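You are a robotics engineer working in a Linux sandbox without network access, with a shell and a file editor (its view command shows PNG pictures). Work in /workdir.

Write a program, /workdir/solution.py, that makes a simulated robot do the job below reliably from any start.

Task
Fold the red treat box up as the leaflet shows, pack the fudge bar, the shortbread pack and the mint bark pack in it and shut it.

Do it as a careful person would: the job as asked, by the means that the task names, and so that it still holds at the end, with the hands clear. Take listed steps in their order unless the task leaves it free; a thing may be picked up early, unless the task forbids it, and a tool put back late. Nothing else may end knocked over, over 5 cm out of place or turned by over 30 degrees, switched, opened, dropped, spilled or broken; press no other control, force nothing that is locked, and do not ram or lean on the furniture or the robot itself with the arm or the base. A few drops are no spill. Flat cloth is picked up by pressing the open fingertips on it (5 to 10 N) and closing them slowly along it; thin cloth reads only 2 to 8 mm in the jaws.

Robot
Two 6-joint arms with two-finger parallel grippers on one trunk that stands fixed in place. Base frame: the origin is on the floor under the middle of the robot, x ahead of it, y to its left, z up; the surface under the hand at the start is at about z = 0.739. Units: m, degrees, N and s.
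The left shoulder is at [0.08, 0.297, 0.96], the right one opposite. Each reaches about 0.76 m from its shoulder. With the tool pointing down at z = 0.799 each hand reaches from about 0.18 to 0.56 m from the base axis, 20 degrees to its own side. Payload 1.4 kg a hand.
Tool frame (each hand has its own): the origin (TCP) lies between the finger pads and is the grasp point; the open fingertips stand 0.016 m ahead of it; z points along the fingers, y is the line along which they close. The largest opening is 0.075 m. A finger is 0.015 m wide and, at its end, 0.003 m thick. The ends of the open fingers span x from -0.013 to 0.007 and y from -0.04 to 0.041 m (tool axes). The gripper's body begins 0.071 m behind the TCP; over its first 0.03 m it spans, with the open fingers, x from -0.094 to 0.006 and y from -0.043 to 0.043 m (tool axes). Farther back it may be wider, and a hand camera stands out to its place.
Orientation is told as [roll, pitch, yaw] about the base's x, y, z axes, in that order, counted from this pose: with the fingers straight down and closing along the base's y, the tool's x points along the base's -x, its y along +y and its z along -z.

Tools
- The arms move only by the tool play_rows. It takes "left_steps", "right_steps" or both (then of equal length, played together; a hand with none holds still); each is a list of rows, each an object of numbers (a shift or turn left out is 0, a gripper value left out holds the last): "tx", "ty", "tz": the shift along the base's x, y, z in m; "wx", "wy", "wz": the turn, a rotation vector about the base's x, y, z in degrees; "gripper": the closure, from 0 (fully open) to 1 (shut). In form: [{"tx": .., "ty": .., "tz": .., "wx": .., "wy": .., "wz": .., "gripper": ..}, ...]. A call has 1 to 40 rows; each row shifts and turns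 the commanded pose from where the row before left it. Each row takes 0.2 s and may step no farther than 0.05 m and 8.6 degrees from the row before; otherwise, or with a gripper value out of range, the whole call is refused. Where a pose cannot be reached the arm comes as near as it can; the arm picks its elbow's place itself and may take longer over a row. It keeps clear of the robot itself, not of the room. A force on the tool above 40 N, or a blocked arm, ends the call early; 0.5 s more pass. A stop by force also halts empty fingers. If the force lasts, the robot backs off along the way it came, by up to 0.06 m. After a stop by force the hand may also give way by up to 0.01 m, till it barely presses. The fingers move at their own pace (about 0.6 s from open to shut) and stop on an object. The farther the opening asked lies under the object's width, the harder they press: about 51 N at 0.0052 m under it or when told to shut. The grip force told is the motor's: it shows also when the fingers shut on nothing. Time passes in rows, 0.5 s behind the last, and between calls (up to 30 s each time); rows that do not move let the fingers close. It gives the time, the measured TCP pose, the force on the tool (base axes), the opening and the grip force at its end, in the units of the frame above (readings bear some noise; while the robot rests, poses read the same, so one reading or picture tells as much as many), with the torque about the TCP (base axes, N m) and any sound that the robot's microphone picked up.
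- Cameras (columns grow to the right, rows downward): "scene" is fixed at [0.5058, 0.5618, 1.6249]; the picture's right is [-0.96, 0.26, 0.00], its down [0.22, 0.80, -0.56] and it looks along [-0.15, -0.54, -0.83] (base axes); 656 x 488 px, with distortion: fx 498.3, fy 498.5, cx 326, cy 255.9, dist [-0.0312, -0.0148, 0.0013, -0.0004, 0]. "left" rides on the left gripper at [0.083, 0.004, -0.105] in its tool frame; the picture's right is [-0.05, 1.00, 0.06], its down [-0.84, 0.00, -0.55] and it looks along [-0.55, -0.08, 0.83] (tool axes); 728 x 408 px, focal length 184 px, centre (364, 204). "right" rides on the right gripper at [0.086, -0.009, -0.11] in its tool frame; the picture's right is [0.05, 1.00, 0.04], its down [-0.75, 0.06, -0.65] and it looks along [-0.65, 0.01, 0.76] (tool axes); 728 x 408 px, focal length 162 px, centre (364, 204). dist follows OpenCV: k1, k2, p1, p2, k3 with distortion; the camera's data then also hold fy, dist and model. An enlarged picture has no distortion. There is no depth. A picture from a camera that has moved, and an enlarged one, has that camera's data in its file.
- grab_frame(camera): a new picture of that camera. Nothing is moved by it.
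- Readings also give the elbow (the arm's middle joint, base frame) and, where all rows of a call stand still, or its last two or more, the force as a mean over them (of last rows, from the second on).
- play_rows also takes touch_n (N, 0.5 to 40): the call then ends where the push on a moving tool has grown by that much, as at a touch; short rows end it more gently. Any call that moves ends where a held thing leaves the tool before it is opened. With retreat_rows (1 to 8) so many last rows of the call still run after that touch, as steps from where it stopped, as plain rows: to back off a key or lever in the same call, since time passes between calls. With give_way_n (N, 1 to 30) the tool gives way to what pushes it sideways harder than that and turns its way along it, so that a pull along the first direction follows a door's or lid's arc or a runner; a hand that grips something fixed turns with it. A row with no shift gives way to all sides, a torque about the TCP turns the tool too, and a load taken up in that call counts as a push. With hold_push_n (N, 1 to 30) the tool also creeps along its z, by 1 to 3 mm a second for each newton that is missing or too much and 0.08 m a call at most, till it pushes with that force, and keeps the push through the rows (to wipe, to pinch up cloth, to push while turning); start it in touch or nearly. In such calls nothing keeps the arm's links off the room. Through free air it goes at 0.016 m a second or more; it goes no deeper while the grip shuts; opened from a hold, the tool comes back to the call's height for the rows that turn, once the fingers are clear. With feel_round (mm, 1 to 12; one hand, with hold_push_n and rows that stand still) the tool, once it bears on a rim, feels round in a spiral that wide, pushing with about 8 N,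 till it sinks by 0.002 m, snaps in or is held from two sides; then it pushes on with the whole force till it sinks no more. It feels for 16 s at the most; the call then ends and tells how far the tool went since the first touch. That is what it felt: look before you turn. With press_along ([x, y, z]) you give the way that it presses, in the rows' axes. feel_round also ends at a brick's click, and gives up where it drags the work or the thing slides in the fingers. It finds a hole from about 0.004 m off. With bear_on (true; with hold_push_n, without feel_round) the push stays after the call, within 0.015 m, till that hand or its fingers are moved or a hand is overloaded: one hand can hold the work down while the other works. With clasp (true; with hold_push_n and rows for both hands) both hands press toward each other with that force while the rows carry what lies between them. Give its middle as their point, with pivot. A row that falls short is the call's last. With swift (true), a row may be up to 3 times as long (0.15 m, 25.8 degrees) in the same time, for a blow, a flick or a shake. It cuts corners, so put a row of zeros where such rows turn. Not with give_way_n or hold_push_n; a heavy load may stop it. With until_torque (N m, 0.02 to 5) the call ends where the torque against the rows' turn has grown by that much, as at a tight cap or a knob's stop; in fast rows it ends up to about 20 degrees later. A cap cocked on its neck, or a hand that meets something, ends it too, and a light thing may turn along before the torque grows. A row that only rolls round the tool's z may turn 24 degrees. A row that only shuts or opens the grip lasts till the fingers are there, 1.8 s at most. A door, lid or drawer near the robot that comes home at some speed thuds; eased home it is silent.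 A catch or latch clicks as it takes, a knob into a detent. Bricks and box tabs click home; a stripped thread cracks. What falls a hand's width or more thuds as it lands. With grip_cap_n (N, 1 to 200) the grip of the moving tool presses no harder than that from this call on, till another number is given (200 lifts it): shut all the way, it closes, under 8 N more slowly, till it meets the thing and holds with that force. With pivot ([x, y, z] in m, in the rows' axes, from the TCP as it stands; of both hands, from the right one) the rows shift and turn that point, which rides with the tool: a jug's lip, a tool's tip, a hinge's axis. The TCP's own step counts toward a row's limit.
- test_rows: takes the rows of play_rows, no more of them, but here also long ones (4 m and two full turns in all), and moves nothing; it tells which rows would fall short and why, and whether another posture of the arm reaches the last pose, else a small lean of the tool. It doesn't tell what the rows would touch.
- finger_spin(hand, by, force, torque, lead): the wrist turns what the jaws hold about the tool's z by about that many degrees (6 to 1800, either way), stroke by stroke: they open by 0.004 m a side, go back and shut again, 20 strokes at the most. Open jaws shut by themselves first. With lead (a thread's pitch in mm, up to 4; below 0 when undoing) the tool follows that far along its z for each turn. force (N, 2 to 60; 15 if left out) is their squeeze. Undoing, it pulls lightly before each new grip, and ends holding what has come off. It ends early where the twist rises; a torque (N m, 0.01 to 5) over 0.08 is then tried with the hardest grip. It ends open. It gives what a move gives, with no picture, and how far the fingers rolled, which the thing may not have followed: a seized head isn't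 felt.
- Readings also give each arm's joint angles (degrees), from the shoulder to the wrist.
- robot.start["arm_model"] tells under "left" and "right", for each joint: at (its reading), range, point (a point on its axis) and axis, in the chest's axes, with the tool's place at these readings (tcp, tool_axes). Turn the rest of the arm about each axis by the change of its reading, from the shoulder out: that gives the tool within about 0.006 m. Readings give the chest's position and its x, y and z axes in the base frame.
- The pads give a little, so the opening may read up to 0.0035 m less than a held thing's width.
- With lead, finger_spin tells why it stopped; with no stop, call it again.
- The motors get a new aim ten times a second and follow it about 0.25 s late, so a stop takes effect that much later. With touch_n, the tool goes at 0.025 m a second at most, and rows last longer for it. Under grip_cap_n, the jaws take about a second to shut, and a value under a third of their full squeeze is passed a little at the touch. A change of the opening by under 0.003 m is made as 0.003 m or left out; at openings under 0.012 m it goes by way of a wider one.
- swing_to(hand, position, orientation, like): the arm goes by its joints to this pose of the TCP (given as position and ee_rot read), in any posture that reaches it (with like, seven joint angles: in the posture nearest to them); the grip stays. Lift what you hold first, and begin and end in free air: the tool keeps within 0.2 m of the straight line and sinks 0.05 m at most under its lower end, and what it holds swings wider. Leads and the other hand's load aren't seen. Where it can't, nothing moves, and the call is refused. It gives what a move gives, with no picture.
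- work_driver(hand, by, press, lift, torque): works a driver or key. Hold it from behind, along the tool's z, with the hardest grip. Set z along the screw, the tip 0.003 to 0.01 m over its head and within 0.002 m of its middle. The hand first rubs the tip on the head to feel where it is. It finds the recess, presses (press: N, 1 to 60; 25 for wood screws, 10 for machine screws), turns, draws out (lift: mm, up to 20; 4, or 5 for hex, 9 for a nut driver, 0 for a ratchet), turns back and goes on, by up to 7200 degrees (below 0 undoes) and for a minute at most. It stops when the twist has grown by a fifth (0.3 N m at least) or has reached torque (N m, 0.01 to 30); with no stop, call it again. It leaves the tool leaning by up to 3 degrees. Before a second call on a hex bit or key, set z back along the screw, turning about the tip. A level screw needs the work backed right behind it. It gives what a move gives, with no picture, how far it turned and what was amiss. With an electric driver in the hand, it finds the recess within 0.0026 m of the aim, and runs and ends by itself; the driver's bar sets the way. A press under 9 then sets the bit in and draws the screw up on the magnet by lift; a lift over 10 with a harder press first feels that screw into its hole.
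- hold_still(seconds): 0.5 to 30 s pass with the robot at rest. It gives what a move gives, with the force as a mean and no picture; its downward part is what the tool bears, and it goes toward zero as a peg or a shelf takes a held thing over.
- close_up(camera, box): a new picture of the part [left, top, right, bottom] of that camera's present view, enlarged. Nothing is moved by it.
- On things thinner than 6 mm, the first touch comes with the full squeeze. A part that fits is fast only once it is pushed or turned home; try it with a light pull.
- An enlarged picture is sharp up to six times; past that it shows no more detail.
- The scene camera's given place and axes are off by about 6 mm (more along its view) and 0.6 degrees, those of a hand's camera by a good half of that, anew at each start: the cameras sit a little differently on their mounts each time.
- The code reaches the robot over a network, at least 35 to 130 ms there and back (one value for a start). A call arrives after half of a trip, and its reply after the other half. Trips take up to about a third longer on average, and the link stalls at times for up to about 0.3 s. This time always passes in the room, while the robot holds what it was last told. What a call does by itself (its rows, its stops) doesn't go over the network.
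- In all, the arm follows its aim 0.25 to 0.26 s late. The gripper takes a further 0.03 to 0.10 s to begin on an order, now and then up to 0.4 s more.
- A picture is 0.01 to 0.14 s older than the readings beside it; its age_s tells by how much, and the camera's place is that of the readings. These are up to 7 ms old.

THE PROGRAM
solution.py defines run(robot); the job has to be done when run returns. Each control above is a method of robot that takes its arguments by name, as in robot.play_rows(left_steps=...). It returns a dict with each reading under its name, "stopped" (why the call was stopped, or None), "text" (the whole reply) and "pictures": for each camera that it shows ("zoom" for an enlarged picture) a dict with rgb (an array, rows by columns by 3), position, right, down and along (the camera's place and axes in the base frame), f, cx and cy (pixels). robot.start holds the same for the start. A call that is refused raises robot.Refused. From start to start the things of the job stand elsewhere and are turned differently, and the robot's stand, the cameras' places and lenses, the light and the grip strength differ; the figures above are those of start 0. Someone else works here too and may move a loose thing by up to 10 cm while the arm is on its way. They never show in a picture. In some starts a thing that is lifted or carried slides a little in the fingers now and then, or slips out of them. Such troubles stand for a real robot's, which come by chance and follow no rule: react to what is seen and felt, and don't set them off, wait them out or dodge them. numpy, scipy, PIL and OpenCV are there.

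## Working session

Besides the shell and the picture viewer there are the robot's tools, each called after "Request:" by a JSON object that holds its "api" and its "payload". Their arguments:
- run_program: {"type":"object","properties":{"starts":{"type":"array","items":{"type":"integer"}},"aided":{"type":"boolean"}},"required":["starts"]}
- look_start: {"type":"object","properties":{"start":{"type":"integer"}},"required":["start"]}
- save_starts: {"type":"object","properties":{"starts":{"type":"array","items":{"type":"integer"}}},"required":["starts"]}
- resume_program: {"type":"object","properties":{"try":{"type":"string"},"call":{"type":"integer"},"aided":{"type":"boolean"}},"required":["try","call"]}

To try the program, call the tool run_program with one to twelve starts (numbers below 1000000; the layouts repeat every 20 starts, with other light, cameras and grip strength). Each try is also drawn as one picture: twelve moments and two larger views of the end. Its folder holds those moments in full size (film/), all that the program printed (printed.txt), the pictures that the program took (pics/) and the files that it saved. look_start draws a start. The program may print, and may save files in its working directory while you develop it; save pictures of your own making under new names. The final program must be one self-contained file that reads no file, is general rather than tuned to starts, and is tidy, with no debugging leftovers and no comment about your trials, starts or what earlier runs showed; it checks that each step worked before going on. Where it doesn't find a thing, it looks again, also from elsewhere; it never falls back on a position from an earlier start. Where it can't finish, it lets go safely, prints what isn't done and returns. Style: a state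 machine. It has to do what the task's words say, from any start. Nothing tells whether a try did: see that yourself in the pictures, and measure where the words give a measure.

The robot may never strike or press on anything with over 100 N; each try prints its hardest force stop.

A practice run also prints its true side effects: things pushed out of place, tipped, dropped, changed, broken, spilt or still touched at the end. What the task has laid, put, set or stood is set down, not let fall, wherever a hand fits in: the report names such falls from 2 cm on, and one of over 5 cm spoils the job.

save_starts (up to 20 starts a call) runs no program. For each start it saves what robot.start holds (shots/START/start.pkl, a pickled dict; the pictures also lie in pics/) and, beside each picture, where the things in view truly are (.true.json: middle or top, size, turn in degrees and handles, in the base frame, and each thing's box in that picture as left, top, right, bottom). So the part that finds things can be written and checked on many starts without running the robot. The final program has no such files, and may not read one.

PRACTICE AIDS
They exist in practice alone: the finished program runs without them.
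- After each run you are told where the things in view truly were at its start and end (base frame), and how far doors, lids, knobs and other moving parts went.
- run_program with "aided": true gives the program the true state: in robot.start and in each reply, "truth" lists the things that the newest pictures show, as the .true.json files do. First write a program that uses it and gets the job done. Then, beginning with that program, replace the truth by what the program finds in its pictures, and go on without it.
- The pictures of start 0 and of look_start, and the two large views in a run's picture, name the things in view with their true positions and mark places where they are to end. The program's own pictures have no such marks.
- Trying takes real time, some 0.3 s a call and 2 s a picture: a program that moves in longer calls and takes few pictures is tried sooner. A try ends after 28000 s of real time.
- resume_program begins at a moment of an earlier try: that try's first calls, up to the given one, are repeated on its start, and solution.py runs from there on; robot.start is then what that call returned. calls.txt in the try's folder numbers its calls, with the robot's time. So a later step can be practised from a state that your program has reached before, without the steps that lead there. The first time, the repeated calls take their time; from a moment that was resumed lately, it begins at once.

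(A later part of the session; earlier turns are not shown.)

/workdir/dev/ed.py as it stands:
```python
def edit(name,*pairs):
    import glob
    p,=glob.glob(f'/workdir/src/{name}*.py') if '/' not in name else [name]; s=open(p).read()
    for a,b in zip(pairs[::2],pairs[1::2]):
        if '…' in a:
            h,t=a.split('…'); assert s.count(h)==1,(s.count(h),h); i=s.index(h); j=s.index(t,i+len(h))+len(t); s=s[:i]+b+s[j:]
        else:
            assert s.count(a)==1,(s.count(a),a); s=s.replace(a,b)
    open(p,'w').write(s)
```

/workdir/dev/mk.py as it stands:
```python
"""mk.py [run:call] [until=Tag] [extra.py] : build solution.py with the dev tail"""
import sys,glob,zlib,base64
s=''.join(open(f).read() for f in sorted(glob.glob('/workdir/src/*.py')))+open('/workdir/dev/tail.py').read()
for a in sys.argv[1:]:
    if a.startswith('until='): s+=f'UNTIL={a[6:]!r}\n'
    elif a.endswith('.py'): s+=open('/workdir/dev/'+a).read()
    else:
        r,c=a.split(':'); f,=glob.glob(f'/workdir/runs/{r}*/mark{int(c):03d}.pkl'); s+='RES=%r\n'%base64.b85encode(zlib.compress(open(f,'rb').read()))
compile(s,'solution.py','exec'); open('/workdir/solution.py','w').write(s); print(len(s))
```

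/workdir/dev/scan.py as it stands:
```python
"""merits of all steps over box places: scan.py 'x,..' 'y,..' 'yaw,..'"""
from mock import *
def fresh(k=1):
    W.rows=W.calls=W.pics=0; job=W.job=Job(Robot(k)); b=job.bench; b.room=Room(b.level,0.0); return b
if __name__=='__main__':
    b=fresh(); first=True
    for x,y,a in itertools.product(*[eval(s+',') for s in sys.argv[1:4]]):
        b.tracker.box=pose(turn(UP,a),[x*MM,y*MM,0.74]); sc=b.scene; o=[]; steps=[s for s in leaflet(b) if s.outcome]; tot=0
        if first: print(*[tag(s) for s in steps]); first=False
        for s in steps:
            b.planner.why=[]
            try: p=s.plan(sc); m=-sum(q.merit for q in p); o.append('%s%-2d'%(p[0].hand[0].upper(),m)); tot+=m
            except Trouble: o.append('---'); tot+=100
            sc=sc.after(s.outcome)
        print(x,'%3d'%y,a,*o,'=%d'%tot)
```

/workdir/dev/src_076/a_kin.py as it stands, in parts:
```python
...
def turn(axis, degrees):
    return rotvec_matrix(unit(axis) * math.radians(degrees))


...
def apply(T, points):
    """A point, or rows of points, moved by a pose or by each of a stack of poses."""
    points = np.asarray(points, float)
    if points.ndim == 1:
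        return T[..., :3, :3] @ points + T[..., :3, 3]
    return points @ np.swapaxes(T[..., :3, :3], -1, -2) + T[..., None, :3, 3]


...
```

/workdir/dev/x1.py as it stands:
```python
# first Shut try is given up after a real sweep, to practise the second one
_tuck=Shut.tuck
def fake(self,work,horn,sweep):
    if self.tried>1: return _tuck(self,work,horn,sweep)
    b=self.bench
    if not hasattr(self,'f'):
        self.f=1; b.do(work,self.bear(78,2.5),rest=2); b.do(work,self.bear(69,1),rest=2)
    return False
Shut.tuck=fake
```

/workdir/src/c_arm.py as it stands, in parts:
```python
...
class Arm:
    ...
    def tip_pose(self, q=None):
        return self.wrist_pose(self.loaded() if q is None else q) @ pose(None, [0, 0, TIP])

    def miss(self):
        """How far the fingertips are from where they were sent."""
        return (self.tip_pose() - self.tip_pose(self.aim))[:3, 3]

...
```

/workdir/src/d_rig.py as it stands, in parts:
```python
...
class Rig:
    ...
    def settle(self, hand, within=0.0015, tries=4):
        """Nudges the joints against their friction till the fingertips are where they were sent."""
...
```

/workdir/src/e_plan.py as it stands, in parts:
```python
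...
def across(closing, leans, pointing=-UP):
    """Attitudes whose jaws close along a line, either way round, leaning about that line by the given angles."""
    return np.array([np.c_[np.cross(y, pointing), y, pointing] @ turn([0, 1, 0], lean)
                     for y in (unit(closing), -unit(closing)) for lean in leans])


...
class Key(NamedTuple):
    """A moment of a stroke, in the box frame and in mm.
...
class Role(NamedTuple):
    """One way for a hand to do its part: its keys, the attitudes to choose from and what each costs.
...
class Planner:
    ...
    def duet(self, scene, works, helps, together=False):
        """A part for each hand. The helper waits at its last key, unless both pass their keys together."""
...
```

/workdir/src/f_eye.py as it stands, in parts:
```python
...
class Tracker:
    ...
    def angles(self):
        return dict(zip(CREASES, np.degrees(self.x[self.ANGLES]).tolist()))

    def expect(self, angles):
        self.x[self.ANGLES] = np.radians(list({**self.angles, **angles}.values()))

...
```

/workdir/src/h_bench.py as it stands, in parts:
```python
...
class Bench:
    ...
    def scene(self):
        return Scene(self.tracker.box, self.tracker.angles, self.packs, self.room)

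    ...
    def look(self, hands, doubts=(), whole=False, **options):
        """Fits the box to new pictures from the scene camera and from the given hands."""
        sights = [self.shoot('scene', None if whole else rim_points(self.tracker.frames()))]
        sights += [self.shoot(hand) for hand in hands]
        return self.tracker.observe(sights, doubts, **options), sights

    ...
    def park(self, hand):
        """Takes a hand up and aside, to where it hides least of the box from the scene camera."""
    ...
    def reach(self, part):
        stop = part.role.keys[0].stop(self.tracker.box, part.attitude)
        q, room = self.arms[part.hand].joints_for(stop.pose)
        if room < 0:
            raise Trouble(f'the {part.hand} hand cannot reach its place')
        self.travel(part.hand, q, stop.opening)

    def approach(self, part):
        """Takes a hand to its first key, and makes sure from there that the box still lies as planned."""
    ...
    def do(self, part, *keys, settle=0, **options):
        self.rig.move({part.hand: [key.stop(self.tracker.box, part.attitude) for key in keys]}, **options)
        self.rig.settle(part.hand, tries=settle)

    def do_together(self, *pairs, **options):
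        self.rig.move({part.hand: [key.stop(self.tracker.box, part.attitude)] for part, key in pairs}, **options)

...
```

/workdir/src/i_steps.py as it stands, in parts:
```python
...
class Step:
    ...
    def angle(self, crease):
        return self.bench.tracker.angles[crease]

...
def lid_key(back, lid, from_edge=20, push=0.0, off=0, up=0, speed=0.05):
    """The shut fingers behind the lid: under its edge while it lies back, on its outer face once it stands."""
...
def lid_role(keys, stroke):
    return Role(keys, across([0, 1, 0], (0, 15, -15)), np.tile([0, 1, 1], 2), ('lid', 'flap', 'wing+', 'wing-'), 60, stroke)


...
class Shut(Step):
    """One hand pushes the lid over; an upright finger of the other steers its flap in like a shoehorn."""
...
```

```bash
cd /workdir/dev && cat > /tmp/e.py <<'E'
from ed import edit
edit('b','entry = crossings[depth < 0].min(axis=0)','entry = crossings[depth < 0].min(axis=0, initial=np.inf)')
edit('i','''class Shut(Step):…    def doubts(self):
        return [{'back': (33, 93)''','''class Shut(Step):
    """One hand pushes the lid over; an upright finger of the other steers its flap in like a shoehorn."""
    tries = 4
    AJAR = 69

    def __init__(self, bench):
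        super().__init__(bench, 'shut the lid', {'back': 88, 'lid': 92, 'flap': 88})

    def done(self):
        return self.angle('back') > 80 and self.angle('back') + self.angle('lid') > 175 and self.angle('flap') > 70

    def horn(self, v, height=59, push=0.0, lean=12, speed=0.03):
        return Key((0, v, height), 0, (0, push, 0), turn([1, 0, 0], lean), angles={'back': 88, 'lid': self.AJAR}, speed=speed)

    @staticmethod
    def straddle(lid, push, forward=0.0, away=0):
        """One finger on the lid, and the other one behind the back wall, so that the box cannot slide away."""
        key = lid_key(90, lid, 117 - 0.18 * lid, push, off=-2.3, speed=0.05 if away else 0.02)
        return key._replace(at=key.at + [0, away / 3, away], opening=75, force=key.force + [0, -forward, 0],
                            turned=turn([1, 0, 0], lid - 100), other=(0, 1, 0))

    def plan(self, scene):
        back, lid, tuck = scene.angles['back'], scene.angles['lid'], 0.075 * (100 - scene.angles['flap'])
        if lid < 28:
            path = (back, lid, 20), (back + 8, lid, 22), (65, lid + 3, 26), (85, lid + 8, 30), (90, lid + 18, 30), (90, 56, 24), (90, 62, 50)
        else:
            path = (back, lid, 135), (back + 8, lid, 135), (back / 2 + 49, lid, 135), (90, lid + 4, 135)
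        over = [lid_key(*path[0], off=35, up=10), lid_key(*path[0], off=14)]
        over += [lid_key(*values, push=0.55 + values[2] / 150) for values in (*path[1:], (90, self.AJAR - 2, 102))]
        over += [over[-1]._replace(opening=75, other=(0, 1, 0), speed=0.025), self.straddle(self.AJAR, 1.3)]
        stop = [self.horn(-135, 60, lean=45), self.horn(-98, 34, lean=45)]
        sweep = [self.horn(-135, 62, lean=20, speed=0.06), self.horn(-125, lean=4, speed=0.06), self.horn(-100, push=tuck / 3, lean=4),
                 self.horn(-88, 61, 0.8 * tuck, lean=8), self.horn(-78, push=tuck), self.horn(-79, 55, tuck)]
        pusher = lid_role(over + over[-1:] * 5 + [self.straddle(90, 8)], over)
        horn = Role(stop[:1] + stop[1:] * (len(over) - 1) + sweep, across([0, 1, 0], (0, -15)),
                    np.tile([0, 1], 2), ('flap', 'lid'), 80, (stop, sweep))
        return self.bench.planner.duet(scene, [pusher._replace(touches=(*pusher.touches, 'back'))], [horn], together=True)

    def act(self, work, horn):
        bench, over, (stop, sweep) = self.bench, work.role.stroke, horn.role.stroke
        bench.approach(horn)
        bench.do(horn, stop[1], settle=1)
        bench.reach(work)
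        self.tried += 1
        bench.do(work, *over[1:], settle=2)
        bench.do(horn, stop[0], sweep[0])
        if any(self.tuck(work, horn, sweep) for _ in range(3)):
            bench.do_together((work, self.straddle(83, 3.5)), (horn, self.horn(-82, 70)), rest=2)
            bench.do_together((work, self.straddle(88, 5.5)), (horn, self.horn(-110, 100)))
            bench.tracker.expect(self.outcome)
            bench.park(horn.hand)
            bench.do(work, self.straddle(91, 16, 2), rest=2)
            bench.do(work, self.straddle(90, 0), self.straddle(90, 0, away=60))
        else:
            bench.do(work, *over[::-1])
            bench.tracker.expect({'back': 50, 'lid': 40})
        bench.park(work.hand)

    def tuck(self, work, horn, sweep):
        """Sweeps the flap's edge over the front wall; it is in if the lid then yields to a light push."""
        bench = self.bench
        bench.do(horn, sweep[1], settle=2)
        bench.tracker.expect({'back': 90, 'lid': self.AJAR})
        bench.look([horn.hand])
        for key in sweep[2:]:
            forward = 0.8 * key.force[1]
            bench.do_together((work, self.straddle(self.AJAR, 1.3 + 0.3 * forward, forward)), (horn, key), rest=2)
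            bench.rig.settle(work.hand, 0.003, tries=2)
            bench.rig.settle(horn.hand, 0.002, tries=2)
        for lid, push in ((74, 3), (78, 4), (82, 4 + self.tried / 2)):
            bench.do(work, self.straddle(lid, push, forward), rest=2)
        if bench.arms[work.hand].miss(work.attitude[1, 1] * np.array([0, -0.04, 0]))[2] < 0.005:
            return True
        bench.do(work, self.straddle(self.AJAR - 2, 1, forward), settle=2)
        bench.do_together((work, self.straddle(self.AJAR, 1.3)), (horn, sweep[0]))
        return False

    def doubts(self):
        return [{'back': (33, 93)''')
edit('c','''    def miss(self):
        """How far the fingertips are from where they were sent."""
        return (self.tip_pose() - self.tip_pose(self.aim))[:3, 3]''','''    def miss(self, point=(0, 0, 0)):
        """How far a point of the fingertip frame is from where it was sent."""
        return apply(self.tip_pose(), point) - apply(self.tip_pose(self.aim), point)''')
edit('j','57, 51)','58, 52)')
E
PYTHONPATH=. python3 /tmp/e.py && sed -i 's/self.bear(78,2.5)/self.straddle(78,2.5)/; s/self.bear(69,1)/self.straddle(69,1)/' x1.py; cd .. && python3 dev/mk.py 077_start8:690 x1.py; cat dev/why.py; cat dev/all.sh; OMP_NUM_THREADS=1 python3 dev/why.py Shut 0.421 0.072 5;  OMP_NUM_THREADS=1 python3 dev/why.py Shut 0.394 0.005 178
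```

```text
187918
"""why.py tag x y yaw"""
from scan import *
b=fresh(); x,y,a=map(float,sys.argv[2:5]); b.tracker.box=pose(turn(UP,a),[x*MM,y*MM,0.74]); sc=b.scene
for s in [s for s in leaflet(b) if s.outcome]:
    if tag(s).startswith(sys.argv[1]):
        b.planner.why=[]
        try: print([(p.hand,round(p.merit,1),I(p.role.keys[-1].at),I(p.attitude[:,2]*100),I(p.attitude[:,0]*100)) for p in s.plan(sc)])
        except Trouble as e: print(e)
        print(*[' '.join(map(str,w)) for w in b.planner.why],sep=' | '); break
    sc=sc.after(s.outcome)
#!/bin/bash
# dev/all.sh starts... : mock in two processes
export OMP_NUM_THREADS=1 OPENBLAS_NUM_THREADS=1
echo "$@" | tr ' ' '\n' | xargs -P2 -n1 timeout 400 python3 /workdir/dev/mock.py 2>&1 | grep -v '^Not done' > /workdir/dev/all.txt
the hands cannot both reach their places
left (0 271 125) (3 0 6 6 6) (8 -196 33 998 955) | left 0 0 | right (0 271 125) (0 0 6 6 6) (-224 -196 33 998 955) | right 0 0
the hands cannot both reach their places
left (0 271 125) (0 0 6 6 6) (-220 -182 33 998 937) | left 0 0 | right (0 271 125) (4 0 6 6 6) (7 -177 33 998 927) | right 0 0
```

```bash
cd /workdir && export OMP_NUM_THREADS=1; python3 dev/why.py Shut 421 72 5; python3 dev/why.py Shut 394 5 178;  python3 dev/why.py Shut 395 -35 0
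```

```text
[('left', np.float64(-0.0), '(0 19 51)', '(0 0 -100)', '(-100 0 0)'), ('right', np.float64(-1.0), '(0 -79 55)', '(26 0 -97)', '(-97 0 -26)')]
left 2 2 | right (0 271 125) (0 5 6 6 6) (-322 17 33 998 619) | right 0 0
[('right', np.float64(-0.0), '(0 19 51)', '(0 0 -100)', '(100 0 0)'), ('left', np.float64(-1.0), '(0 -79 55)', '(-26 0 -97)', '(97 0 -26)')]
left (0 271 125) (0 5 6 6 6) (-243 26 33 998 626) | left 0 0 | right 2 2
[('left', np.float64(-0.0), '(0 19 51)', '(0 0 -100)', '(-100 0 0)'), ('right', np.float64(-1.0), '(0 -79 55)', '(26 0 -97)', '(-97 0 -26)')]
left 2 2 | right (0 271 125) (0 5 6 6 6) (-221 40 33 998 613) | right 0 0
```

Request:
{"api": "resume_program", "payload": {"try": "077_start8", "call": 690, "aided": true}}

```text
start 8: the program ran to its end; ended at 1553 s after 155 calls; force stops 0; side effects: none; picture: runs/080_start8/film.png
truly, at the start (base frame, m): red treat box middle [0.336, 0.338, 0.749], turned 1.0 degrees; fudge bar middle [0.088, 0.683, 0.758], turned -60.0 degrees; red treat box inside top [0.336, 0.34, 0.751], turned 1.0 degrees; shortbread pack middle [0.704, -0.086, 0.758], turned 37.0 degrees; mint bark pack middle [0.372, 0.757, 0.758], turned 93.0 degrees; red treat box left lid wing middle [0.233, 0.568, 0.749], turned to 0.0 degrees (shut 90.0, open 0.0); red treat box lid flap middle [0.333, 0.672, 0.749], turned to 0.0 degrees (shut 90.0, open 0.0); red treat box lid middle [0.334, 0.566, 0.749], turned to 0.0 degrees (shut 90.0, open 0.0); red treat box left back ear middle [0.224, 0.453, 0.749], turned to 0.0 degrees (shut 90.0, open 0.0); red treat box inner wall middle [0.338, 0.167, 0.749], turned to 0.0 degrees (shut 90.0, open 0.0); red treat box wall top middle [0.337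, 0.194, 0.749], turned to -0.0 degrees (shut 90.0, open 0.0); red treat box back wall middle [0.335, 0.455, 0.749], turned to -0.0 degrees (shut 90.0, open 0.0); red treat box left front ear middle [0.226, 0.22, 0.749], turned to -0.0 degrees (shut 90.0, open 0.0); red treat box front wall middle [0.337, 0.222, 0.749], turned to -0.0 degrees (shut 90.0, open 0.0); red treat box right lid wing middle [0.435, 0.57, 0.749], turned to 0.0 degrees (shut 90.0, open 0.0); red treat box left side middle [0.225, 0.337, 0.749], turned to 0.0 degrees (shut 90.0, open 0.0)
truly, at the end (base frame, m): red treat box middle [0.426, 0.057, 0.749], turned 4.0 degrees; red treat box inside top [0.426, 0.059, 0.751], turned 4.0 degrees
truly, parts that move: red treat box left lid wing turns from 90 (shut) to 0 (open) degrees: 0 at the start, 0 to 90 on the way, 90 at the end; red treat box lid flap turns from 90 (shut) to 0 (open) degrees: 0 at the start, 0 to 104.7 on the way, 85.1 at the end; red treat box lid turns from 90 (shut) to 0 (open) degrees: 0 at the start, 0 to 94.6 on the way, 94.6 at the end; red treat box left back ear turns from 90 (shut) to 0 (open) degrees: 0 at the start, 0 to 90 on the way, 89.5 at the end; red treat box inner wall turns from 90 (shut) to 0 (open) degrees: 0 at the start, 0 to 89.6 on the way, 89.6 at the end; red treat box wall top turns from 90 (shut) to 0 (open) degrees: -0 at the start, -0 to 89.6 on the way, 89.6 at the end; red treat box back wall turns from 90 (shut) to 0 (open) degrees: -0 at the start, -0 to 90.5 on the way, 87.6 at the end; red treat box left front ear turns from 90 (shut) to 0 (open) degrees: -0 at the start, -0 to 89.6 on the way, 89.6 at the end
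```

```bash
cd /workdir && cut -c1-150 runs/080_start8/out.txt
```

```text
MARK 690 Shut:_
ACT 690 t1288 Shut:_ L(0 19 51)z(0 0 -100)x(-100 0 0)0 R(0 -79 55)z(26 0 -97)x(-97 0 -26)-1
look 696 sr 0.90 (421 72 5) 0s
do 698 R(3 -99 34) e(3 -1 0) F(-2 -2 0) B(423 73 5) top=90 inner=90 front=89 fe-=90 side-=89 side+=89 be-=86 be+=85 back=37 lid=9 wing-=90 flap=48 win
do 704 L(-1 60 56) e(-1 0 0) F(-3 0 1) B(423 68 5) be-=90 be+=90 back=90 lid=66
do 705 R(1 -130 61) e(1 5 -1) F(-6 -2 0)
do 706 L(-2 59 50) e(-2 1 -2) F(-9 3 2) lid=76
do 707 L(-1 61 53) e(-1 1 -3) F(8 -2 -1) lid=71
do 709 L(0 273 122) e(0 -1 0) F(-9 -5 -1) back=50 lid=41
look 715 sl 0.95 (421 67 5) back~53/50? lid~37/41 flap~50/48 1s
ACT 715 t1353 Shut:_ L(0 19 51)z(0 0 -100)x(-100 0 0)0 R(0 -79 55)z(26 0 -97)x(-97 0 -26)-1
look 719 sr 0.89 (421 67 5) lid~37/41 be+~96/86 0s
do 721 R(1 -97 35) e(1 1 1) F(-2 -2 0) be-=86 be+=86
do 726 L(-3 59 55) e(-3 -1 -1) F(0 0 -2) B(423 65 5) be-=89 be+=89 back=88 lid=72
do 727 R(0 -131 61) e(0 4 -1) F(-6 -2 0)
do 730 R(-1 -126 56) e(-1 -1 -3) F(7 3 -1)
look 732 sr 0.77 0.76 0.77 0.41 (421 66 5) be+~96/89* 1s
do 733 L(-3 60 54) e(-3 0 -2) F(6 1 1) R(-2 -104 56) e(-2 -4 -3) F(-8 -8 0) flap=64
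do 737 L(-3 59 56) e(-3 -1 0) F(1 3 0) R(-1 -90 57) e(-1 -2 -4) F(7 2 -1) lid=68 flap=86
do 742 L(-3 59 58) e(-3 -1 2) F(-4 5 3) R(-1 -77 58) e(-1 1 -1) F(5 0 -1) back=90 lid=65 flap=103
do 745 L(-3 59 57) e(-3 -1 1) F(-1 5 3) R(-1 -75 53) e(-1 4 -2) F(1 -2 3) lid=68
do 749 L(-2 56 59) e(-2 -2 5) F(-8 7 6) B(425 64 5)
do 750 L(-2 57 59) e(-2 -1 8) F(-7 9 8)
do 751 L(-1 55 55) e(-1 -2 6) F(-8 8 8) lid=74
do 753 L(0 60 56) e(0 0 -1) F(8 -1 -4) back=87 lid=77 flap=100
do 754 L(0 59 55) e(0 -1 -1) F(-4 1 -1) R(-3 -139 56) e(-3 -4 -6) F(7 3 -1) lid=71 flap=60
do 757 R(-1 -128 59) e(-1 -3 0) F(7 4 0)
look 759 sr 0.71 0.72 0.81 0.40 (423 64 5) back~98/87 lid~58/71 flap~49/60* be+~96/89* 1s
do 760 L(-3 61 55) e(-3 1 -1) F(-9 4 3) R(0 -100 59) e(0 0 0) F(-8 -8 0) flap=69
do 762 L(-3 59 57) e(-3 -2 1) F(2 4 2) R(-1 -88 59) e(-1 0 -2) F(6 2 -1) back=90 lid=66 flap=89
do 764 L(-3 59 56) e(-3 -1 0) F(0 4 3) R(-1 -77 56) e(-1 1 -3) F(8 3 -1) flap=103
do 767 L(-2 59 56) e(-2 -1 0) F(0 4 2) R(-1 -77 54) e(-1 2 -1) F(0 -1 2)
do 770 L(-3 59 58) e(-3 0 4) F(-5 7 7)
do 771 L(-3 59 59) e(-3 1 8) F(-7 9 8)
do 772 L(-2 58 55) e(-2 0 6) F(-6 9 8) lid=73
do 775 L(-1 60 55) e(-1 -1 -2) F(6 1 -5) back=87 lid=77
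do 776 L(0 59 54) e(0 -1 -2) F(-2 1 0) R(-1 -138 58) e(-1 -3 -4) F(7 3 -1) B(426 62 4) lid=71 flap=61
do 779 R(-3 -126 57) e(-3 -1 -2) F(6 2 0)
look 781 sr 0.73 0.73 0.74 0.00 (425 63 5) flap~49/61* be+~96/89* wing-~95/90* 0s
do 782 L(-2 61 55) e(-2 1 -1) F(-8 3 2) R(2 -99 60) e(2 1 1) F(-8 -7 0) flap=70
do 784 L(-3 60 56) e(-3 0 0) F(-8 5 3) R(2 -86 56) e(2 2 -5) F(8 3 -2) back=89 lid=68 flap=91
do 787 L(-3 59 57) e(-3 -1 1) F(-6 5 4) R(2 -75 57) e(2 3 -2) F(7 1 -1) flap=104
do 790 L(-3 59 57) e(-3 -1 1) F(-6 4 3) R(1 -75 53) e(1 4 -2) F(-2 -2 3)
do 794 L(-3 57 57) e(-3 -2 4) F(-9 6 4)
do 795 L(-3 56 57) e(-3 -2 6) F(-7 8 8) flap=101
do 796 L(-2 57 57) e(-2 -1 8) F(-7 9 10) lid=72
do 799 L(-1 59 55) e(-1 -2 -2) F(1 3 -6)
do 800 L(-1 59 55) e(-1 -1 -1) F(-3 3 -1) R(-2 -140 58) e(-2 -5 -4) F(7 2 -3) flap=62
do 801 L(1 162 86) e(1 2 -1) F(-3 -1 -3) be-=86 be+=86 back=50 lid=45
look 807 sl 0.95 (424 61 4) back~52/50? lid~43/45 flap~60/61 wing-~94/90* 1s
ACT 807 t1489 Shut:_ L(0 19 51)z(0 0 -100)x(-100 0 0)0 R(0 -79 55)z(26 0 -97)x(-97 0 -26)-1
look 811 sr 0.91 (424 60 4) be+~96/86* wing-~94/90* 0s
do 813 R(2 -98 35) e(2 0 1) F(-6 -2 2)
do 818 L(0 59 55) e(0 -1 -1) F(4 1 -1) B(426 57 4) be-=89 be+=89 back=86 lid=73
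do 819 R(0 -132 61) e(0 3 -1) F(-5 -3 1)
do 822 R(-2 -126 58) e(-2 -1 -1) F(6 3 0)
look 824 sr 0.74 0.74 0.74 0.40 (424 59 4) be+~96/89* wing-~94/90* 0s
do 825 L(1 60 54) e(1 0 -2) F(7 0 0) R(0 -101 58) e(0 -1 -1) F(-8 -7 0) flap=68
do 826 L(1 60 56) e(1 0 0) F(7 2 2) R(0 -89 56) e(0 -1 -5) F(5 2 -2) flap=86
do 829 L(1 59 58) e(1 -1 2) F(6 3 2) R(0 -77 59) e(0 1 0) F(6 2 -1) back=90 lid=65 flap=104
do 830 L(1 59 58) e(1 -2 2) F(5 3 1) R(0 -75 55) e(0 4 0) F(2 0 2) lid=68
do 833 L(0 57 59) e(0 -2 5) F(-7 7 6)
do 834 L(0 57 58) e(0 -1 7) F(-7 7 6)
do 835 L(0 56 46) e(0 -1 -3) F(-6 5 5) back=88 lid=85 flap=95
do 836 L(1 58 45) e(1 1 -3) F(-7 3 3) R(0 -85 67) e(0 -3 -3) F(0 -1 -3) flap=91
do 837 L(1 57 40) e(1 1 -5) F(-8 3 4) R(-1 -110 97) e(-1 0 -3) F(7 3 0) lid=93 flap=86
do 840 L(1 57 40) e(1 1 -4) F(-5 5 16)
do 841 L(-1 76 100) e(-1 0 -5) F(-1 -1 -4)
look 845 sl 0.93 (425 57 4) back~92/88? lid~92/95? flap~88/85?* 1s
END 845 t1552 top=90 inner=90 front=89 fe-=90 side-=90 side+=90 be-=90 be+=89 back=88 lid=95 wing-=90 flap=85 wing+=93
```

```bash
cd /workdir/dev && cat > /tmp/e.py <<'E'
from ed import edit
edit('i','self.horn(-78, push=tuck), self.horn(-79, 55, tuck)]','self.horn(-80, push=tuck), self.horn(-81, 55, 0.9 * tuck)]',
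'((74, 3), (78, 4), (82, 4 + self.tried / 2))','((74, 3), (78, 4.5), (82, 5.5), (85, 6 + self.tried / 2))',
'[2] < 0.005:','[2] < 0.006:','self.straddle(83, 3.5)','self.straddle(84, 4)')
E
PYTHONPATH=. python3 /tmp/e.py; cd ..; python3 dev/mk.py; cat dev/brief.py; dev/all.sh 4 7; cat dev/all.txt | cut -c1-250
```

```text
124089
"""brief.py run-prefix : one compact line per try"""
import sys,glob,re
for d in sorted(sum([glob.glob(f'/workdir/runs/{a}*') for a in sys.argv[1:]],[])):
    o=[]; last=None
    for l in open(d+'/out.txt'):
        w=l.split()
        if w[0]=='ACT':
            t=w[3].replace(':_','').replace('Fold:','').replace('Ear:','').replace('SetAside:','^').replace('Pack:','')
            if t!=last: o.append(f'|{w[1]} {t}')
            last=t
        elif w[0]=='look' and last:
            m=re.search(r' '+re.escape(last)+r'~(-?\d+)/(-?\d+)',l); sh=[float(x) for x in w[3:7] if re.fullmatch(r'\d\.\d\d',x)]
            if max(sh)<=0.6: o.append('NOFIT')
            elif m: o.append(m[2] if abs(int(m[1])-int(m[2]))<6 else f'{m[1]}/{m[2]}')
            elif last in('Shut','Front'): o+=[x for x in w if '~' in x and abs(eval(re.search(r'~(-?\d+/-?\d+)',x)[1].replace('/','-')))>7]
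        elif w[0]=='PRINT': o.append('['+l[6:90].strip().replace('Setback in ','')+']')
        elif w[0]=='NOTE': o+=['clk']*l.count('click')+['F40']*('limit' in l)+['OOR']*('reach' in l)+['THUD']*('thud' in l)
        elif w[0]=='CRASH': o.append(l[-330:])
        elif w[0]=='END': o+=w[:3]+[x for x in w[3:] if abs(int(x.split('=')[1])-90)>3]
    print(d[14:],*o,'\n')
4 OK 28s r3287 c322 p166 (261 228 -176) [RE  0s] Fold:s-L26,L34 [RE SetAs:fb Drag:(382 35 180) 12s] SetAs:fbR1 Drag:R3 Fold:s-L0 Fold:s+L0,L1 Ear:fe+L1 Ear:fe-L2 Fold:iL1 Front:L1 Ear:be+R2 Ear:be-R2 Fold:w+R0 Fold:w-R0 Fold:fR0 Lift:R0 Stand:R7 Pack
7 OK 29s r3343 c339 p170 (316 -109 -33) Fold:s+R0 [RE SetAs:fb Drag:(382 -35 0) 11s] SetAs:fbL1 Drag:R0 Fold:s-R0,R1 Ear:fe+R1 Ear:fe-R0 Fold:iR1 Front:R0 Ear:be+L2 Ear:be-L1 Fold:w+L0 Fold:w-L0 Fold:fL0 Lift:L0 Stand:L7 [RE SetAs:mbp 0s] SetAs:mbpR1
```

Request:
{"api": "run_program", "payload": {"starts": [4,7,0,2,3,5], "aided": true}}

```text
start 4: the program ran to its end; ended at 253 s after 145 calls; force stops 0; side effects: none; picture: runs/081_start4/film.png
truly, at the start (base frame, m): red treat box middle [0.259, 0.23, 0.734], turned -177.0 degrees; fudge bar middle [0.383, -0.27, 0.743], turned -125.0 degrees; red treat box inside top [0.26, 0.229, 0.735], turned -177.0 degrees; shortbread pack middle [0.332, 0.585, 0.742], turned 92.0 degrees; mint bark pack middle [0.232, 0.583, 0.742], turned -10.0 degrees; red treat box lid middle [0.273, 0.003, 0.734], turned to 0.0 degrees (shut 90.0, open 0.0); red treat box back wall middle [0.266, 0.114, 0.734], turned to -0.0 degrees (shut 90.0, open 0.0); red treat box right lid wing middle [0.172, -0.006, 0.734], turned to 0.0 degrees (shut 90.0, open 0.0); red treat box left lid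 wing middle [0.374, 0.006, 0.734], turned to 0.0 degrees (shut 90.0, open 0.0); red treat box lid flap middle [0.28, -0.103, 0.734], turned to 0.0 degrees (shut 90.0, open 0.0); red treat box right back ear middle [0.156, 0.108, 0.734], turned to 0.0 degrees (shut 90.0, open 0.0); red treat box left back ear middle [0.377, 0.121, 0.734], turned to 0.0 degrees (shut 90.0, open 0.0); red treat box right side middle [0.149, 0.224, 0.734], turned to 0.0 degrees (shut 90.0, open 0.0); red treat box inner wall middle [0.249, 0.402, 0.734], turned to 0.0 degrees (shut 90.0, open 0.0); red treat box left side middle [0.37, 0.237, 0.734], turned to 0.0 degrees (shut 90.0, open 0.0); red treat box wall top middle [0.251, 0.374, 0.734], turned to -0.0 degrees (shut 90.0, open 0.0)
truly, at the end (base frame, m): red treat box middle [0.242, 0.226, 0.734], turned -178.0 degrees; fudge bar middle [0.383, -0.27, 0.743], turned -125.0 degrees; red treat box inside top [0.242, 0.224, 0.735], turned -178.0 degrees; shortbread pack middle [0.332, 0.585, 0.742], turned 92.0 degrees; mint bark pack middle [0.232, 0.583, 0.742], turned -10.0 degrees; red treat box inner wall middle [0.235, 0.397, 0.734], turned to -0.0 degrees (shut 90.0, open 0.0); red treat box wall top middle [0.236, 0.37, 0.734], turned to -0.0 degrees (shut 90.0, open 0.0); red treat box left front ear middle [0.345, 0.348, 0.746], turned to -0.0 degrees (shut 90.0, open 0.0); red treat box front wall middle [0.238, 0.342, 0.734], turned to 0.2 degrees (shut 90.0, open 0.0); red treat box right front ear middle [0.127, 0.339, 0.734], turned to 0.0 degrees (shut 90.0, open 0.0); red treat box left side middle [0.35, 0.23, 0.746], turned to 28.5 degrees (shut 90.0, open 0.0); red treat box right side middle [0.131, 0.221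, 0.734], turned to 0.0 degrees (shut 90.0, open 0.0)
truly, parts that move: red treat box lid turns from 90 (shut) to 0 (open) degrees: 0 at the start, -0.1 to 0 on the way, -0.1 at the end; red treat box back wall turns from 90 (shut) to 0 (open) degrees: -0 at the start, -0 to 0.1 on the way, 0.1 at the end; red treat box right lid wing turns from 90 (shut) to 0 (open) degrees: 0 at the start, 0 to 0 on the way, 0 at the end; red treat box left lid wing turns from 90 (shut) to 0 (open) degrees: 0 at the start, 0 to 0 on the way, 0 at the end; red treat box lid flap turns from 90 (shut) to 0 (open) degrees: 0 at the start, 0 to 0 on the way, 0 at the end; red treat box right back ear turns from 90 (shut) to 0 (open) degrees: 0 at the start, 0 to 0.1 on the way, 0.1 at the end; red treat box left back ear turns from 90 (shut) to 0 (open) degrees: 0 at the start, 0 to 0 on the way, 0 at the end; red treat box right side turns from 90 (shut) to 0 (open) degrees: 0 at the start, 0 to 0 on the way, 0 at the end
Cannot fold a side wall up: no hand can reach it.
Not done: fold a side wall up; fold a side wall up; fold a front ear in; fold a front ear in; ease the inner wall off the table; raise the front wall and roll the inner wall over; fold a back ear in; fold a back ear in; fold a lid wing up; fold a lid wing up; fold the lid flap up; crease the back wall; raise the back wall; pack the mint bark pack; pack the shortbread pack; pack the fudge bar; shut the lid

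start 7: the program ran to its end; ended at 1144 s after 659 calls; force stops 0; side effects: none; picture: runs/081_start7/film.png
truly, at the start (base frame, m): red treat box middle [0.323, -0.112, 0.736], turned -33.0 degrees; fudge bar middle [0.367, 0.24, 0.745], turned -141.0 degrees; red treat box inside top [0.324, -0.11, 0.738], turned -33.0 degrees; shortbread pack middle [0.691, 0.205, 0.745], turned 79.0 degrees; mint bark pack middle [0.268, -0.46, 0.745], turned 151.0 degrees; red treat box left back ear middle [0.293, 0.046, 0.736], turned to 0.0 degrees (shut 90.0, open 0.0); red treat box right side middle [0.416, -0.172, 0.736], turned to 0.0 degrees (shut 90.0, open 0.0); red treat box right front ear middle [0.352, -0.271, 0.736], turned to -0.0 degrees (shut 90.0, open 0.0); red treat box front wall middle [0.26, -0.209, 0.736], turned to -0.0 degrees (shut 90.0, open 0.0); red treat box left side middle [0.23, -0.051, 0.736], turned to 0.0 degrees (shut 90.0, open 0.0); red treat box wall top middle [0.244, -0.232, 0.736], turned to -0.0 degrees (shut 90.0, open 0.0); red treat box back wall middle [0.387, -0.014, 0.736], turned to -0.0 degrees (shut 90.0, open 0.0); red treat box left lid wing middle [0.364, 0.137, 0.736], turned to 0.0 degrees (shut 90.0, open 0.0); red treat box inner wall middle [0.229, -0.255, 0.736], turned to 0.0 degrees (shut 90.0, open 0.0); red treat box right back ear middle [0.479, -0.075, 0.736], turned to 0.0 degrees (shut 90.0, open 0.0); red treat box lid middle [0.447, 0.079, 0.736], turned to 0.0 degrees (shut 90.0, open 0.0)
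truly, at the end (base frame, m): red treat box middle [0.386, -0.04, 0.736], turned 0.0 degrees; fudge bar middle [0.38, 0.412, 0.745], turned -160.0 degrees; red treat box inside top [0.386, -0.038, 0.738], turned 0.0 degrees; shortbread pack middle [0.726, 0.194, 0.745], turned 78.0 degrees; mint bark pack middle [0.391, 0.016, 0.748], turned 179.0 degrees; red treat box lid flap middle [0.386, 0.223, 0.895], turned to 54.5 degrees (shut 90.0, open 0.0); powdered sugar canister middle [0.575, -0.516, 0.835], turned -34.0 degrees; red treat box left lid wing middle [0.304, 0.149, 0.836], turned to 89.8 degrees (shut 90.0, open 0.0); red treat box lid middle [0.386, 0.159, 0.819], turned to 7.4 degrees (shut 90.0, open 0.0)
truly, parts that move: red treat box left back ear turns from 90 (shut) to 0 (open) degrees: 0 at the start, -34.5 to 166.8 on the way, 86.1 at the end; red treat box right side turns from 90 (shut) to 0 (open) degrees: 0 at the start, 0 to 151.1 on the way, 89.1 at the end; red treat box right front ear turns from 90 (shut) to 0 (open) degrees: -0 at the start, -36.6 to 168.4 on the way, 89.6 at the end; red treat box front wall turns from 90 (shut) to 0 (open) degrees: -0 at the start, -0.1 to 90.6 on the way, 89.4 at the end; red treat box left side turns from 90 (shut) to 0 (open) degrees: 0 at the start, 0 to 150.2 on the way, 89 at the end; red treat box wall top turns from 90 (shut) to 0 (open) degrees: -0 at the start, -0 to 88.1 on the way, 87 at the end; red treat box back wall turns from 90 (shut) to 0 (open) degrees: -0 at the start, -0.1 to 37 on the way, 33 at the end; red treat box left lid wing turns from 90 (shut) to 0 (open) degrees: 0 at the start, 0 to 165.2 on the way, 89.8 at the end
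Setback in act: the shortbread pack is not in the jaws.
Cannot move the shortbread pack aside: no hand can reach it.
Not done: move the shortbread pack aside; pack the shortbread pack; pack the fudge bar; shut the lid

start 0: the program ran to its end; ended at 1419 s after 820 calls; force stops 0; side effects: none; picture: runs/081_start0/film.png
truly, at the start (base frame, m): red treat box middle [0.432, 0.033, 0.74], turned 143.0 degrees; fudge bar middle [0.417, 0.298, 0.749], turned -160.0 degrees; red treat box inside top [0.431, 0.032, 0.742], turned 143.0 degrees; shortbread pack middle [0.589, 0.283, 0.749], turned 120.0 degrees; mint bark pack middle [0.274, -0.37, 0.749], turned -85.0 degrees; red treat box right front ear middle [0.414, 0.194, 0.74], turned to -0.0 degrees (shut 90.0, open 0.0); red treat box right side middle [0.343, 0.1, 0.74], turned to 0.0 degrees (shut 90.0, open 0.0); red treat box right lid wing middle [0.212, -0.09, 0.74], turned to 0.0 degrees (shut 90.0, open 0.0); red treat box lid middle [0.295, -0.148, 0.74], turned to 0.0 degrees (shut 90.0, open 0.0); red treat box wall top middle [0.519, 0.148, 0.74], turned to -0.0 degrees (shut 90.0, open 0.0); red treat box front wall middle [0.502, 0.126, 0.74], turned to -0.0 degrees (shut 90.0, open 0.0); red treat box inner wall middle [0.535, 0.17, 0.74], turned to 0.0 degrees (shut 90.0, open 0.0); red treat box right back ear middle [0.273, 0.008, 0.74], turned to 0.0 degrees (shut 90.0, open 0.0); red treat box back wall middle [0.362, -0.06, 0.74], turned to -0.0 degrees (shut 90.0, open 0.0); red treat box lid flap middle [0.23, -0.233, 0.74], turned to 0.0 degrees (shut 90.0, open 0.0); red treat box left lid wing middle [0.373, -0.212, 0.74], turned to 0.0 degrees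 (shut 90.0, open 0.0)
truly, at the end (base frame, m): red treat box middle [0.411, 0.032, 0.74], turned -180.0 degrees; green cup middle [0.346, -0.603, 0.821], turned -110.0 degrees
truly, parts that move: red treat box right front ear turns from 90 (shut) to 0 (open) degrees: -0 at the start, -35.2 to 165.1 on the way, 89.6 at the end; red treat box right side turns from 90 (shut) to 0 (open) degrees: 0 at the start, 0 to 150.4 on the way, 89.6 at the end; red treat box right lid wing turns from 90 (shut) to 0 (open) degrees: 0 at the start, 0 to 162.6 on the way, 87.9 at the end; red treat box lid turns from 90 (shut) to 0 (open) degrees: 0 at the start, -1.2 to 94.6 on the way, 94.6 at the end; red treat box wall top turns from 90 (shut) to 0 (open) degrees: -0 at the start, -0 to 96.6 on the way, 92.1 at the end; red treat box front wall turns from 90 (shut) to 0 (open) degrees: -0 at the start, -0 to 90.5 on the way, 89.4 at the end; red treat box inner wall turns from 90 (shut) to 0 (open) degrees: 0 at the start, 0 to 109.2 on the way, 87.1 at the end; red treat box right back ear turns from 90 (shut) to 0 (open) degrees: 0 at the start, -35.6 to 166.1 on the way, 89.4 at the end
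Not done: shut the lid

start 2: the program ran to its end; ended at 228 s after 186 calls; force stops 0; side effects: none; picture: runs/081_start2/film.png
truly, at the start (base frame, m): red treat box middle [0.376, 0.206, 0.74], turned 174.0 degrees; fudge bar middle [0.338, 0.698, 0.749], turned -114.0 degrees; red treat box inside top [0.375, 0.204, 0.742], turned 174.0 degrees; shortbread pack middle [0.401, 0.523, 0.748], turned -37.0 degrees; mint bark pack middle [0.435, -0.249, 0.748], turned 144.0 degrees; red treat box right lid wing middle [0.251, -0.013, 0.74], turned to 0.0 degrees (shut 90.0, open 0.0); red treat box lid middle [0.352, -0.02, 0.74], turned to 0.0 degrees (shut 90.0, open 0.0); red treat box right back ear middle [0.253, 0.103, 0.74], turned to 0.0 degrees (shut 90.0, open 0.0); red treat box back wall middle [0.364, 0.09, 0.74], turned to -0.0 degrees (shut 90.0, open 0.0); red treat box right front ear middle [0.277, 0.334, 0.74], turned to -0.0 degrees (shut 90.0, open 0.0); red treat box lid flap middle [0.341, -0.126, 0.74], turned to 0.0 degrees (shut 90.0, open 0.0); red treat box wall top middle [0.391, 0.349, 0.74], turned to -0.0 degrees (shut 90.0, open 0.0); red treat box front wall middle [0.388, 0.322, 0.74], turned to -0.0 degrees (shut 90.0, open 0.0); red treat box left lid wing middle [0.452, -0.034, 0.74], turned to 0.0 degrees (shut 90.0, open 0.0); red treat box inner wall middle [0.394, 0.377, 0.74], turned to 0.0 degrees (shut 90.0, open 0.0); red treat box right side middle [0.265, 0.218, 0.74], turned to 0.0 degrees (shut 90.0, open 0.0)
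truly, at the end (base frame, m): red treat box middle [0.362, 0.212, 0.74], turned 175.0 degrees; fudge bar middle [0.338, 0.698, 0.749], turned -114.0 degrees; red treat box inside top [0.362, 0.21, 0.742], turned 175.0 degrees; shortbread pack middle [0.401, 0.523, 0.748], turned -37.0 degrees; mint bark pack middle [0.435, -0.249, 0.748], turned 144.0 degrees; red treat box inner wall middle [0.376, 0.383, 0.74], turned to -0.0 degrees (shut 90.0, open 0.0); red treat box wall top middle [0.374, 0.355, 0.74], turned to 0.0 degrees (shut 90.0, open 0.0); red treat box right front ear middle [0.261, 0.338, 0.74], turned to 0.0 degrees (shut 90.0, open 0.0); red treat box front wall middle [0.372, 0.328, 0.74], turned to 0.0 degrees (shut 90.0, open 0.0); flour canister middle [0.133, 0.689, 0.8], turned -11.0 degrees; red treat box left front ear middle [0.482, 0.32, 0.74], turned to 0.0 degrees (shut 90.0, open 0.0); red treat box right side middle [0.251, 0.221, 0.74], turned to 0.0 degrees (shut 90.0, open 0.0); red treat box left side middle [0.473, 0.203, 0.74], turned to 0.0 degrees (shut 90.0, open 0.0)
truly, parts that move: red treat box right lid wing turns from 90 (shut) to 0 (open) degrees: 0 at the start, 0 to 0 on the way, 0 at the end; red treat box lid turns from 90 (shut) to 0 (open) degrees: 0 at the start, 0 to 0 on the way, 0 at the end; red treat box right back ear turns from 90 (shut) to 0 (open) degrees: 0 at the start, 0 to 0 on the way, 0 at the end; red treat box back wall turns from 90 (shut) to 0 (open) degrees: -0 at the start, -0 to -0 on the way, -0 at the end; red treat box right front ear turns from 90 (shut) to 0 (open) degrees: -0 at the start, -0 to -0 on the way, 0 at the end; red treat box lid flap turns from 90 (shut) to 0 (open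) degrees: 0 at the start, 0 to 0 on the way, 0 at the end; red treat box wall top turns from 90 (shut) to 0 (open) degrees: -0 at the start, -0 to -0 on the way, 0 at the end; red treat box front wall turns from 90 (shut) to 0 (open) degrees: -0 at the start, -0 to -0 on the way, 0 at the end
Setback in act: a hand fell short of its path.
Setback in act: a hand fell short of its path.
Setback in act: a hand fell short of its path.
Setback in act: a hand fell short of its path.
Setback in act: a hand fell short of its path.
Setback in act: a hand fell short of its path.
Setback in act: a hand fell short of its path.
Setback in act: a hand fell short of its path.
Not done: fold a side wall up; fold a side wall up; fold a front ear in; fold a front ear in; ease the inner wall off the table; raise the front wall and roll the inner wall over; fold a back ear in; fold a back ear in; fold a lid wing up; fold a lid wing up; fold the lid flap up; crease the back wall; raise the back wall; pack the mint bark pack; pack the shortbread pack; pack the fudge bar; shut the lid

start 3: the program ran to its end; ended at 1355 s after 750 calls; force stops 1, the hardest at 40 N; side effects: none; picture: runs/081_start3/film.png
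truly, at the start (base frame, m): red treat box middle [0.46, 0.337, 0.745], turned 158.0 degrees; fudge bar middle [0.641, -0.07, 0.754], turned -170.0 degrees; red treat box inside top [0.459, 0.335, 0.746], turned 158.0 degrees; shortbread pack middle [0.577, 0.656, 0.753], turned 27.0 degrees; mint bark pack middle [0.356, 0.597, 0.753], turned 179.0 degrees; red treat box lid flap middle [0.337, 0.026, 0.745], turned to 0.0 degrees (shut 90.0, open 0.0); red treat box right back ear middle [0.314, 0.27, 0.745], turned to 0.0 degrees (shut 90.0, open 0.0); red treat box right side middle [0.357, 0.378, 0.745], turned to 0.0 degrees (shut 90.0, open 0.0); red treat box right lid wing middle [0.281, 0.16, 0.745], turned to 0.0 degrees (shut 90.0, open 0.0); red treat box lid middle [0.376, 0.125, 0.745], turned to 0.0 degrees (shut 90.0, open 0.0); red treat box back wall middle [0.417, 0.229, 0.745], turned to -0.0 degrees (shut 90.0, open 0.0); red treat box right front ear middle [0.4, 0.487, 0.745], turned to -0.0 degrees (shut 90.0, open 0.0); red treat box left lid wing middle [0.469, 0.085, 0.745], turned to 0.0 degrees (shut 90.0, open 0.0); red treat box front wall middle [0.503, 0.445, 0.745], turned to -0.0 degrees (shut 90.0, open 0.0); red treat box wall top middle [0.513, 0.471, 0.745], turned to -0.0 degrees (shut 90.0, open 0.0); red treat box left back ear middle [0.52, 0.188, 0.745], turned to 0.0 degrees (shut 90.0, open 0.0)
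truly, at the end (base frame, m): red treat box middle [0.38, 0.07, 0.745], turned -173.0 degrees; fudge bar middle [0.376, 0.112, 0.757], turned -173.0 degrees; shortbread pack middle [0.392, 0.061, 0.756], turned 8.0 degrees; mint bark pack middle [0.393, 0.013, 0.756], turned -173.0 degrees
truly, parts that move: red treat box lid flap turns from 90 (shut) to 0 (open) degrees: 0 at the start, 0 to 107.5 on the way, 85.1 at the end; red treat box right back ear turns from 90 (shut) to 0 (open) degrees: 0 at the start, -33.3 to 170.6 on the way, 89.4 at the end; red treat box right side turns from 90 (shut) to 0 (open) degrees: 0 at the start, 0 to 149.8 on the way, 89.6 at the end; red treat box right lid wing turns from 90 (shut) to 0 (open) degrees: 0 at the start, 0 to 162.4 on the way, 89.7 at the end; red treat box lid turns from 90 (shut) to 0 (open) degrees: 0 at the start, -1.3 to 94.6 on the way, 94.6 at the end; red treat box back wall turns from 90 (shut) to 0 (open) degrees: -0 at the start, -0.1 to 90.5 on the way, 87.6 at the end; red treat box right front ear turns from 90 (shut) to 0 (open) degrees: -0 at the start, -32.8 to 165.1 on the way, 89.6 at the end; red treat box left lid wing turns from 90 (shut) to 0 (open) degrees: 0 at the start, 0 to 164.6 on the way, 92.8 at the end

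start 5: the program ran to its end; ended at 1228 s after 716 calls; force stops 0; side effects: none; picture: runs/081_start5/film.png
truly, at the start (base frame, m): red treat box middle [0.342, -0.081, 0.738], turned -24.0 degrees; fudge bar middle [0.31, -0.481, 0.747], turned -73.0 degrees; red treat box inside top [0.343, -0.08, 0.739], turned -24.0 degrees; shortbread pack middle [0.531, 0.285, 0.747], turned -159.0 degrees; mint bark pack middle [0.309, 0.314, 0.747], turned 44.0 degrees; red treat box front wall middle [0.294, -0.187, 0.738], turned to -0.0 degrees (shut 90.0, open 0.0); red treat box left lid wing middle [0.344, 0.17, 0.738], turned to 0.0 degrees (shut 90.0, open 0.0); red treat box left back ear middle [0.288, 0.07, 0.738], turned to 0.0 degrees (shut 90.0, open 0.0); red treat box wall top middle [0.283, -0.213, 0.738], turned to -0.0 degrees (shut 90.0, open 0.0); red treat box right front ear middle [0.395, -0.234, 0.738], turned to -0.0 degrees (shut 90.0, open 0.0); red treat box inner wall middle [0.272, -0.238, 0.738], turned to 0.0 degrees (shut 90.0, open 0.0); red treat box right side middle [0.443, -0.127, 0.738], turned to 0.0 degrees (shut 90.0, open 0.0); red treat box lid middle [0.435, 0.126, 0.738], turned to 0.0 degrees (shut 90.0, open 0.0); red treat box back wall middle [0.39, 0.025, 0.738], turned to -0.0 degrees (shut 90.0, open 0.0); red treat box left front ear middle [0.193, -0.143, 0.738], turned to -0.0 degrees (shut 90.0, open 0.0); red treat box left side middle [0.241, -0.036, 0.738], turned to 0.0 degrees (shut 90.0, open 0.0)
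truly, at the end (base frame, m): red treat box middle [0.393, -0.028, 0.738], turned 1.0 degrees; flour canister middle [0.213, -0.654, 0.797], turned 11.0 degrees; spray bottle middle [0.42, -0.69, 0.871], turned 110.0 degrees
truly, parts that move: red treat box front wall turns from 90 (shut) to 0 (open) degrees: -0 at the start, -0 to 90.6 on the way, 89.4 at the end; red treat box left lid wing turns from 90 (shut) to 0 (open) degrees: 0 at the start, 0 to 164.6 on the way, 89.7 at the end; red treat box left back ear turns from 90 (shut) to 0 (open) degrees: 0 at the start, -44.2 to 164.8 on the way, 89.5 at the end; red treat box wall top turns from 90 (shut) to 0 (open) degrees: -0 at the start, -0 to 89.1 on the way, 87.4 at the end; red treat box right front ear turns from 90 (shut) to 0 (open) degrees: -0 at the start, -32.6 to 170.9 on the way, 89.6 at the end; red treat box inner wall turns from 90 (shut) to 0 (open) degrees: 0 at the start, 0 to 125.7 on the way, 91.7 at the end; red treat box right side turns from 90 (shut) to 0 (open) degrees: 0 at the start, 0 to 150 on the way, 89.6 at the end; red treat box lid turns from 90 (shut) to 0 (open) degrees: 0 at the start, -1.2 to 94.6 on the way, 94.6 at the end
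```

```bash
cd /workdir; python3 dev/brief.py 081
```

```text
081_start0 |80 side+ 20 30 60 80 87 |146 ^mbp |164 ^fb |184 Drag |197 side- 17 11/17 31 62 84 88 |264 fe+ 85 |286 fe- 83 |309 inner 6 |323 Front clk clk |360 be+ 87 |383 be- 83 |406 wing+ 28 80 88 |446 wing- 16/23 34 82 91 |495 flap 28 56 |521 Lift |544 Stand |563 mbp |584 sp |607 fb |626 Shut flap~57/85?* flap~58/85* back~98/88 lid~82/95 flap~65/85 flap~72/85?* flap~70/85 flap~70/85* flap~70/85 be+~81/89* flap~57/85?* flap~56/85* back~96/88 lid~84/95 flap~60/85* be+~80/89* flap~60/85?* [Not done: shut the lid] END 820 t1418 lid=95 flap=85 

081_start2 |81 side+ OOR OOR [act: a hand fell short of its path.] 0 OOR OOR [act: a hand fell short of its path.] 0 OOR OOR [act: a hand fell short of its path.] 0 OOR OOR [act: a hand fell short of its path.] 0 OOR OOR [act: a hand fell short of its path.] 0 OOR OOR [act: a hand fell short of its path.] 0 OOR OOR [act: a hand fell short of its path.] 0 OOR OOR [act: a hand fell short of its path.] [Not done: fold a side wall up; fold a side wall up; fold a front ear in; fold a fron] END 186 t227 wing+=0 lid=0 be+=0 back=-0 fe+=0 flap=0 top=0 front=0 wing-=0 inner=-0 side+=0 be-=0 side-=0 fe-=0 

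081_start3 |80 side- 0 0 2 7 F40 13 19 29 37 72 84 |204 Drag |214 side+ 18 29 60 81 87 |279 fe+ 85 |301 fe- 86 |324 inner 5 10 |350 Front clk clk |387 be+ 88 |410 be- NOFIT NOFIT NOFIT 83 |441 wing+ 26 63 85 91 |494 wing- 7 26 79 93 |545 flap 24 24 56 |577 Lift |600 Stand |619 mbp |641 sp |661 ^fb |682 fb |703 Shut END 750 t1355 flap=85 lid=95 

081_start4 |80 side- 18/12 18 23 36/28 36/28 [Cannot fold a side wall up: no hand can reach it.] [Not done: fold a side wall up; fold a side wall up; fold a front ear in; fold a fron] END 145 t253 lid=-0 back=0 wing+=0 wing-=0 flap=0 be+=0 be-=0 side+=0 inner=-0 side-=28 top=-0 front=0 fe+=0 fe-=-0 

081_start5 |80 side+ 18 28 59 79 85 |145 ^mbp |165 ^sp |182 Drag |193 side- 20 29 60 78 85 89 |277 fe+ -12 88 |300 fe- 85 |323 inner 6 8 |348 Front clk clk |386 be+ -0/-7 -0/-7 85 |409 be- 85 |432 wing+ 19 36 83 90 |483 wing- 27 59 90 93 |536 flap 27 56 |562 Lift |584 Stand |603 mbp |624 sp |645 fb |668 Shut END 716 t1227 lid=95 flap=85 

081_start7 |81 side+ 17 28 36 69 84 88 |159 ^fb |179 Drag |192 side- 21 31 42 63 80 86 |267 fe+ 87 |290 fe- 85 |312 inner 27/6 6 29/8 8 8 8 |354 Front clk clk |391 be+ 82 |414 be- 86 |437 wing+ 24 38 87 93 |484 wing- 28 63 88 93 |537 flap 18/28 28 28 54 |568 Lift |591 Stand |610 mbp |633 ^sp [act: the shortbread pack is not in the jaws.] [Cannot move the shortbread pack aside: no hand can reach it.] [Not done: move the shortbread pack aside; pack the shortbread pack; pack the fudge b] END 659 t1143 be-=86 back=33 be+=84 lid=7 flap=54 
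```

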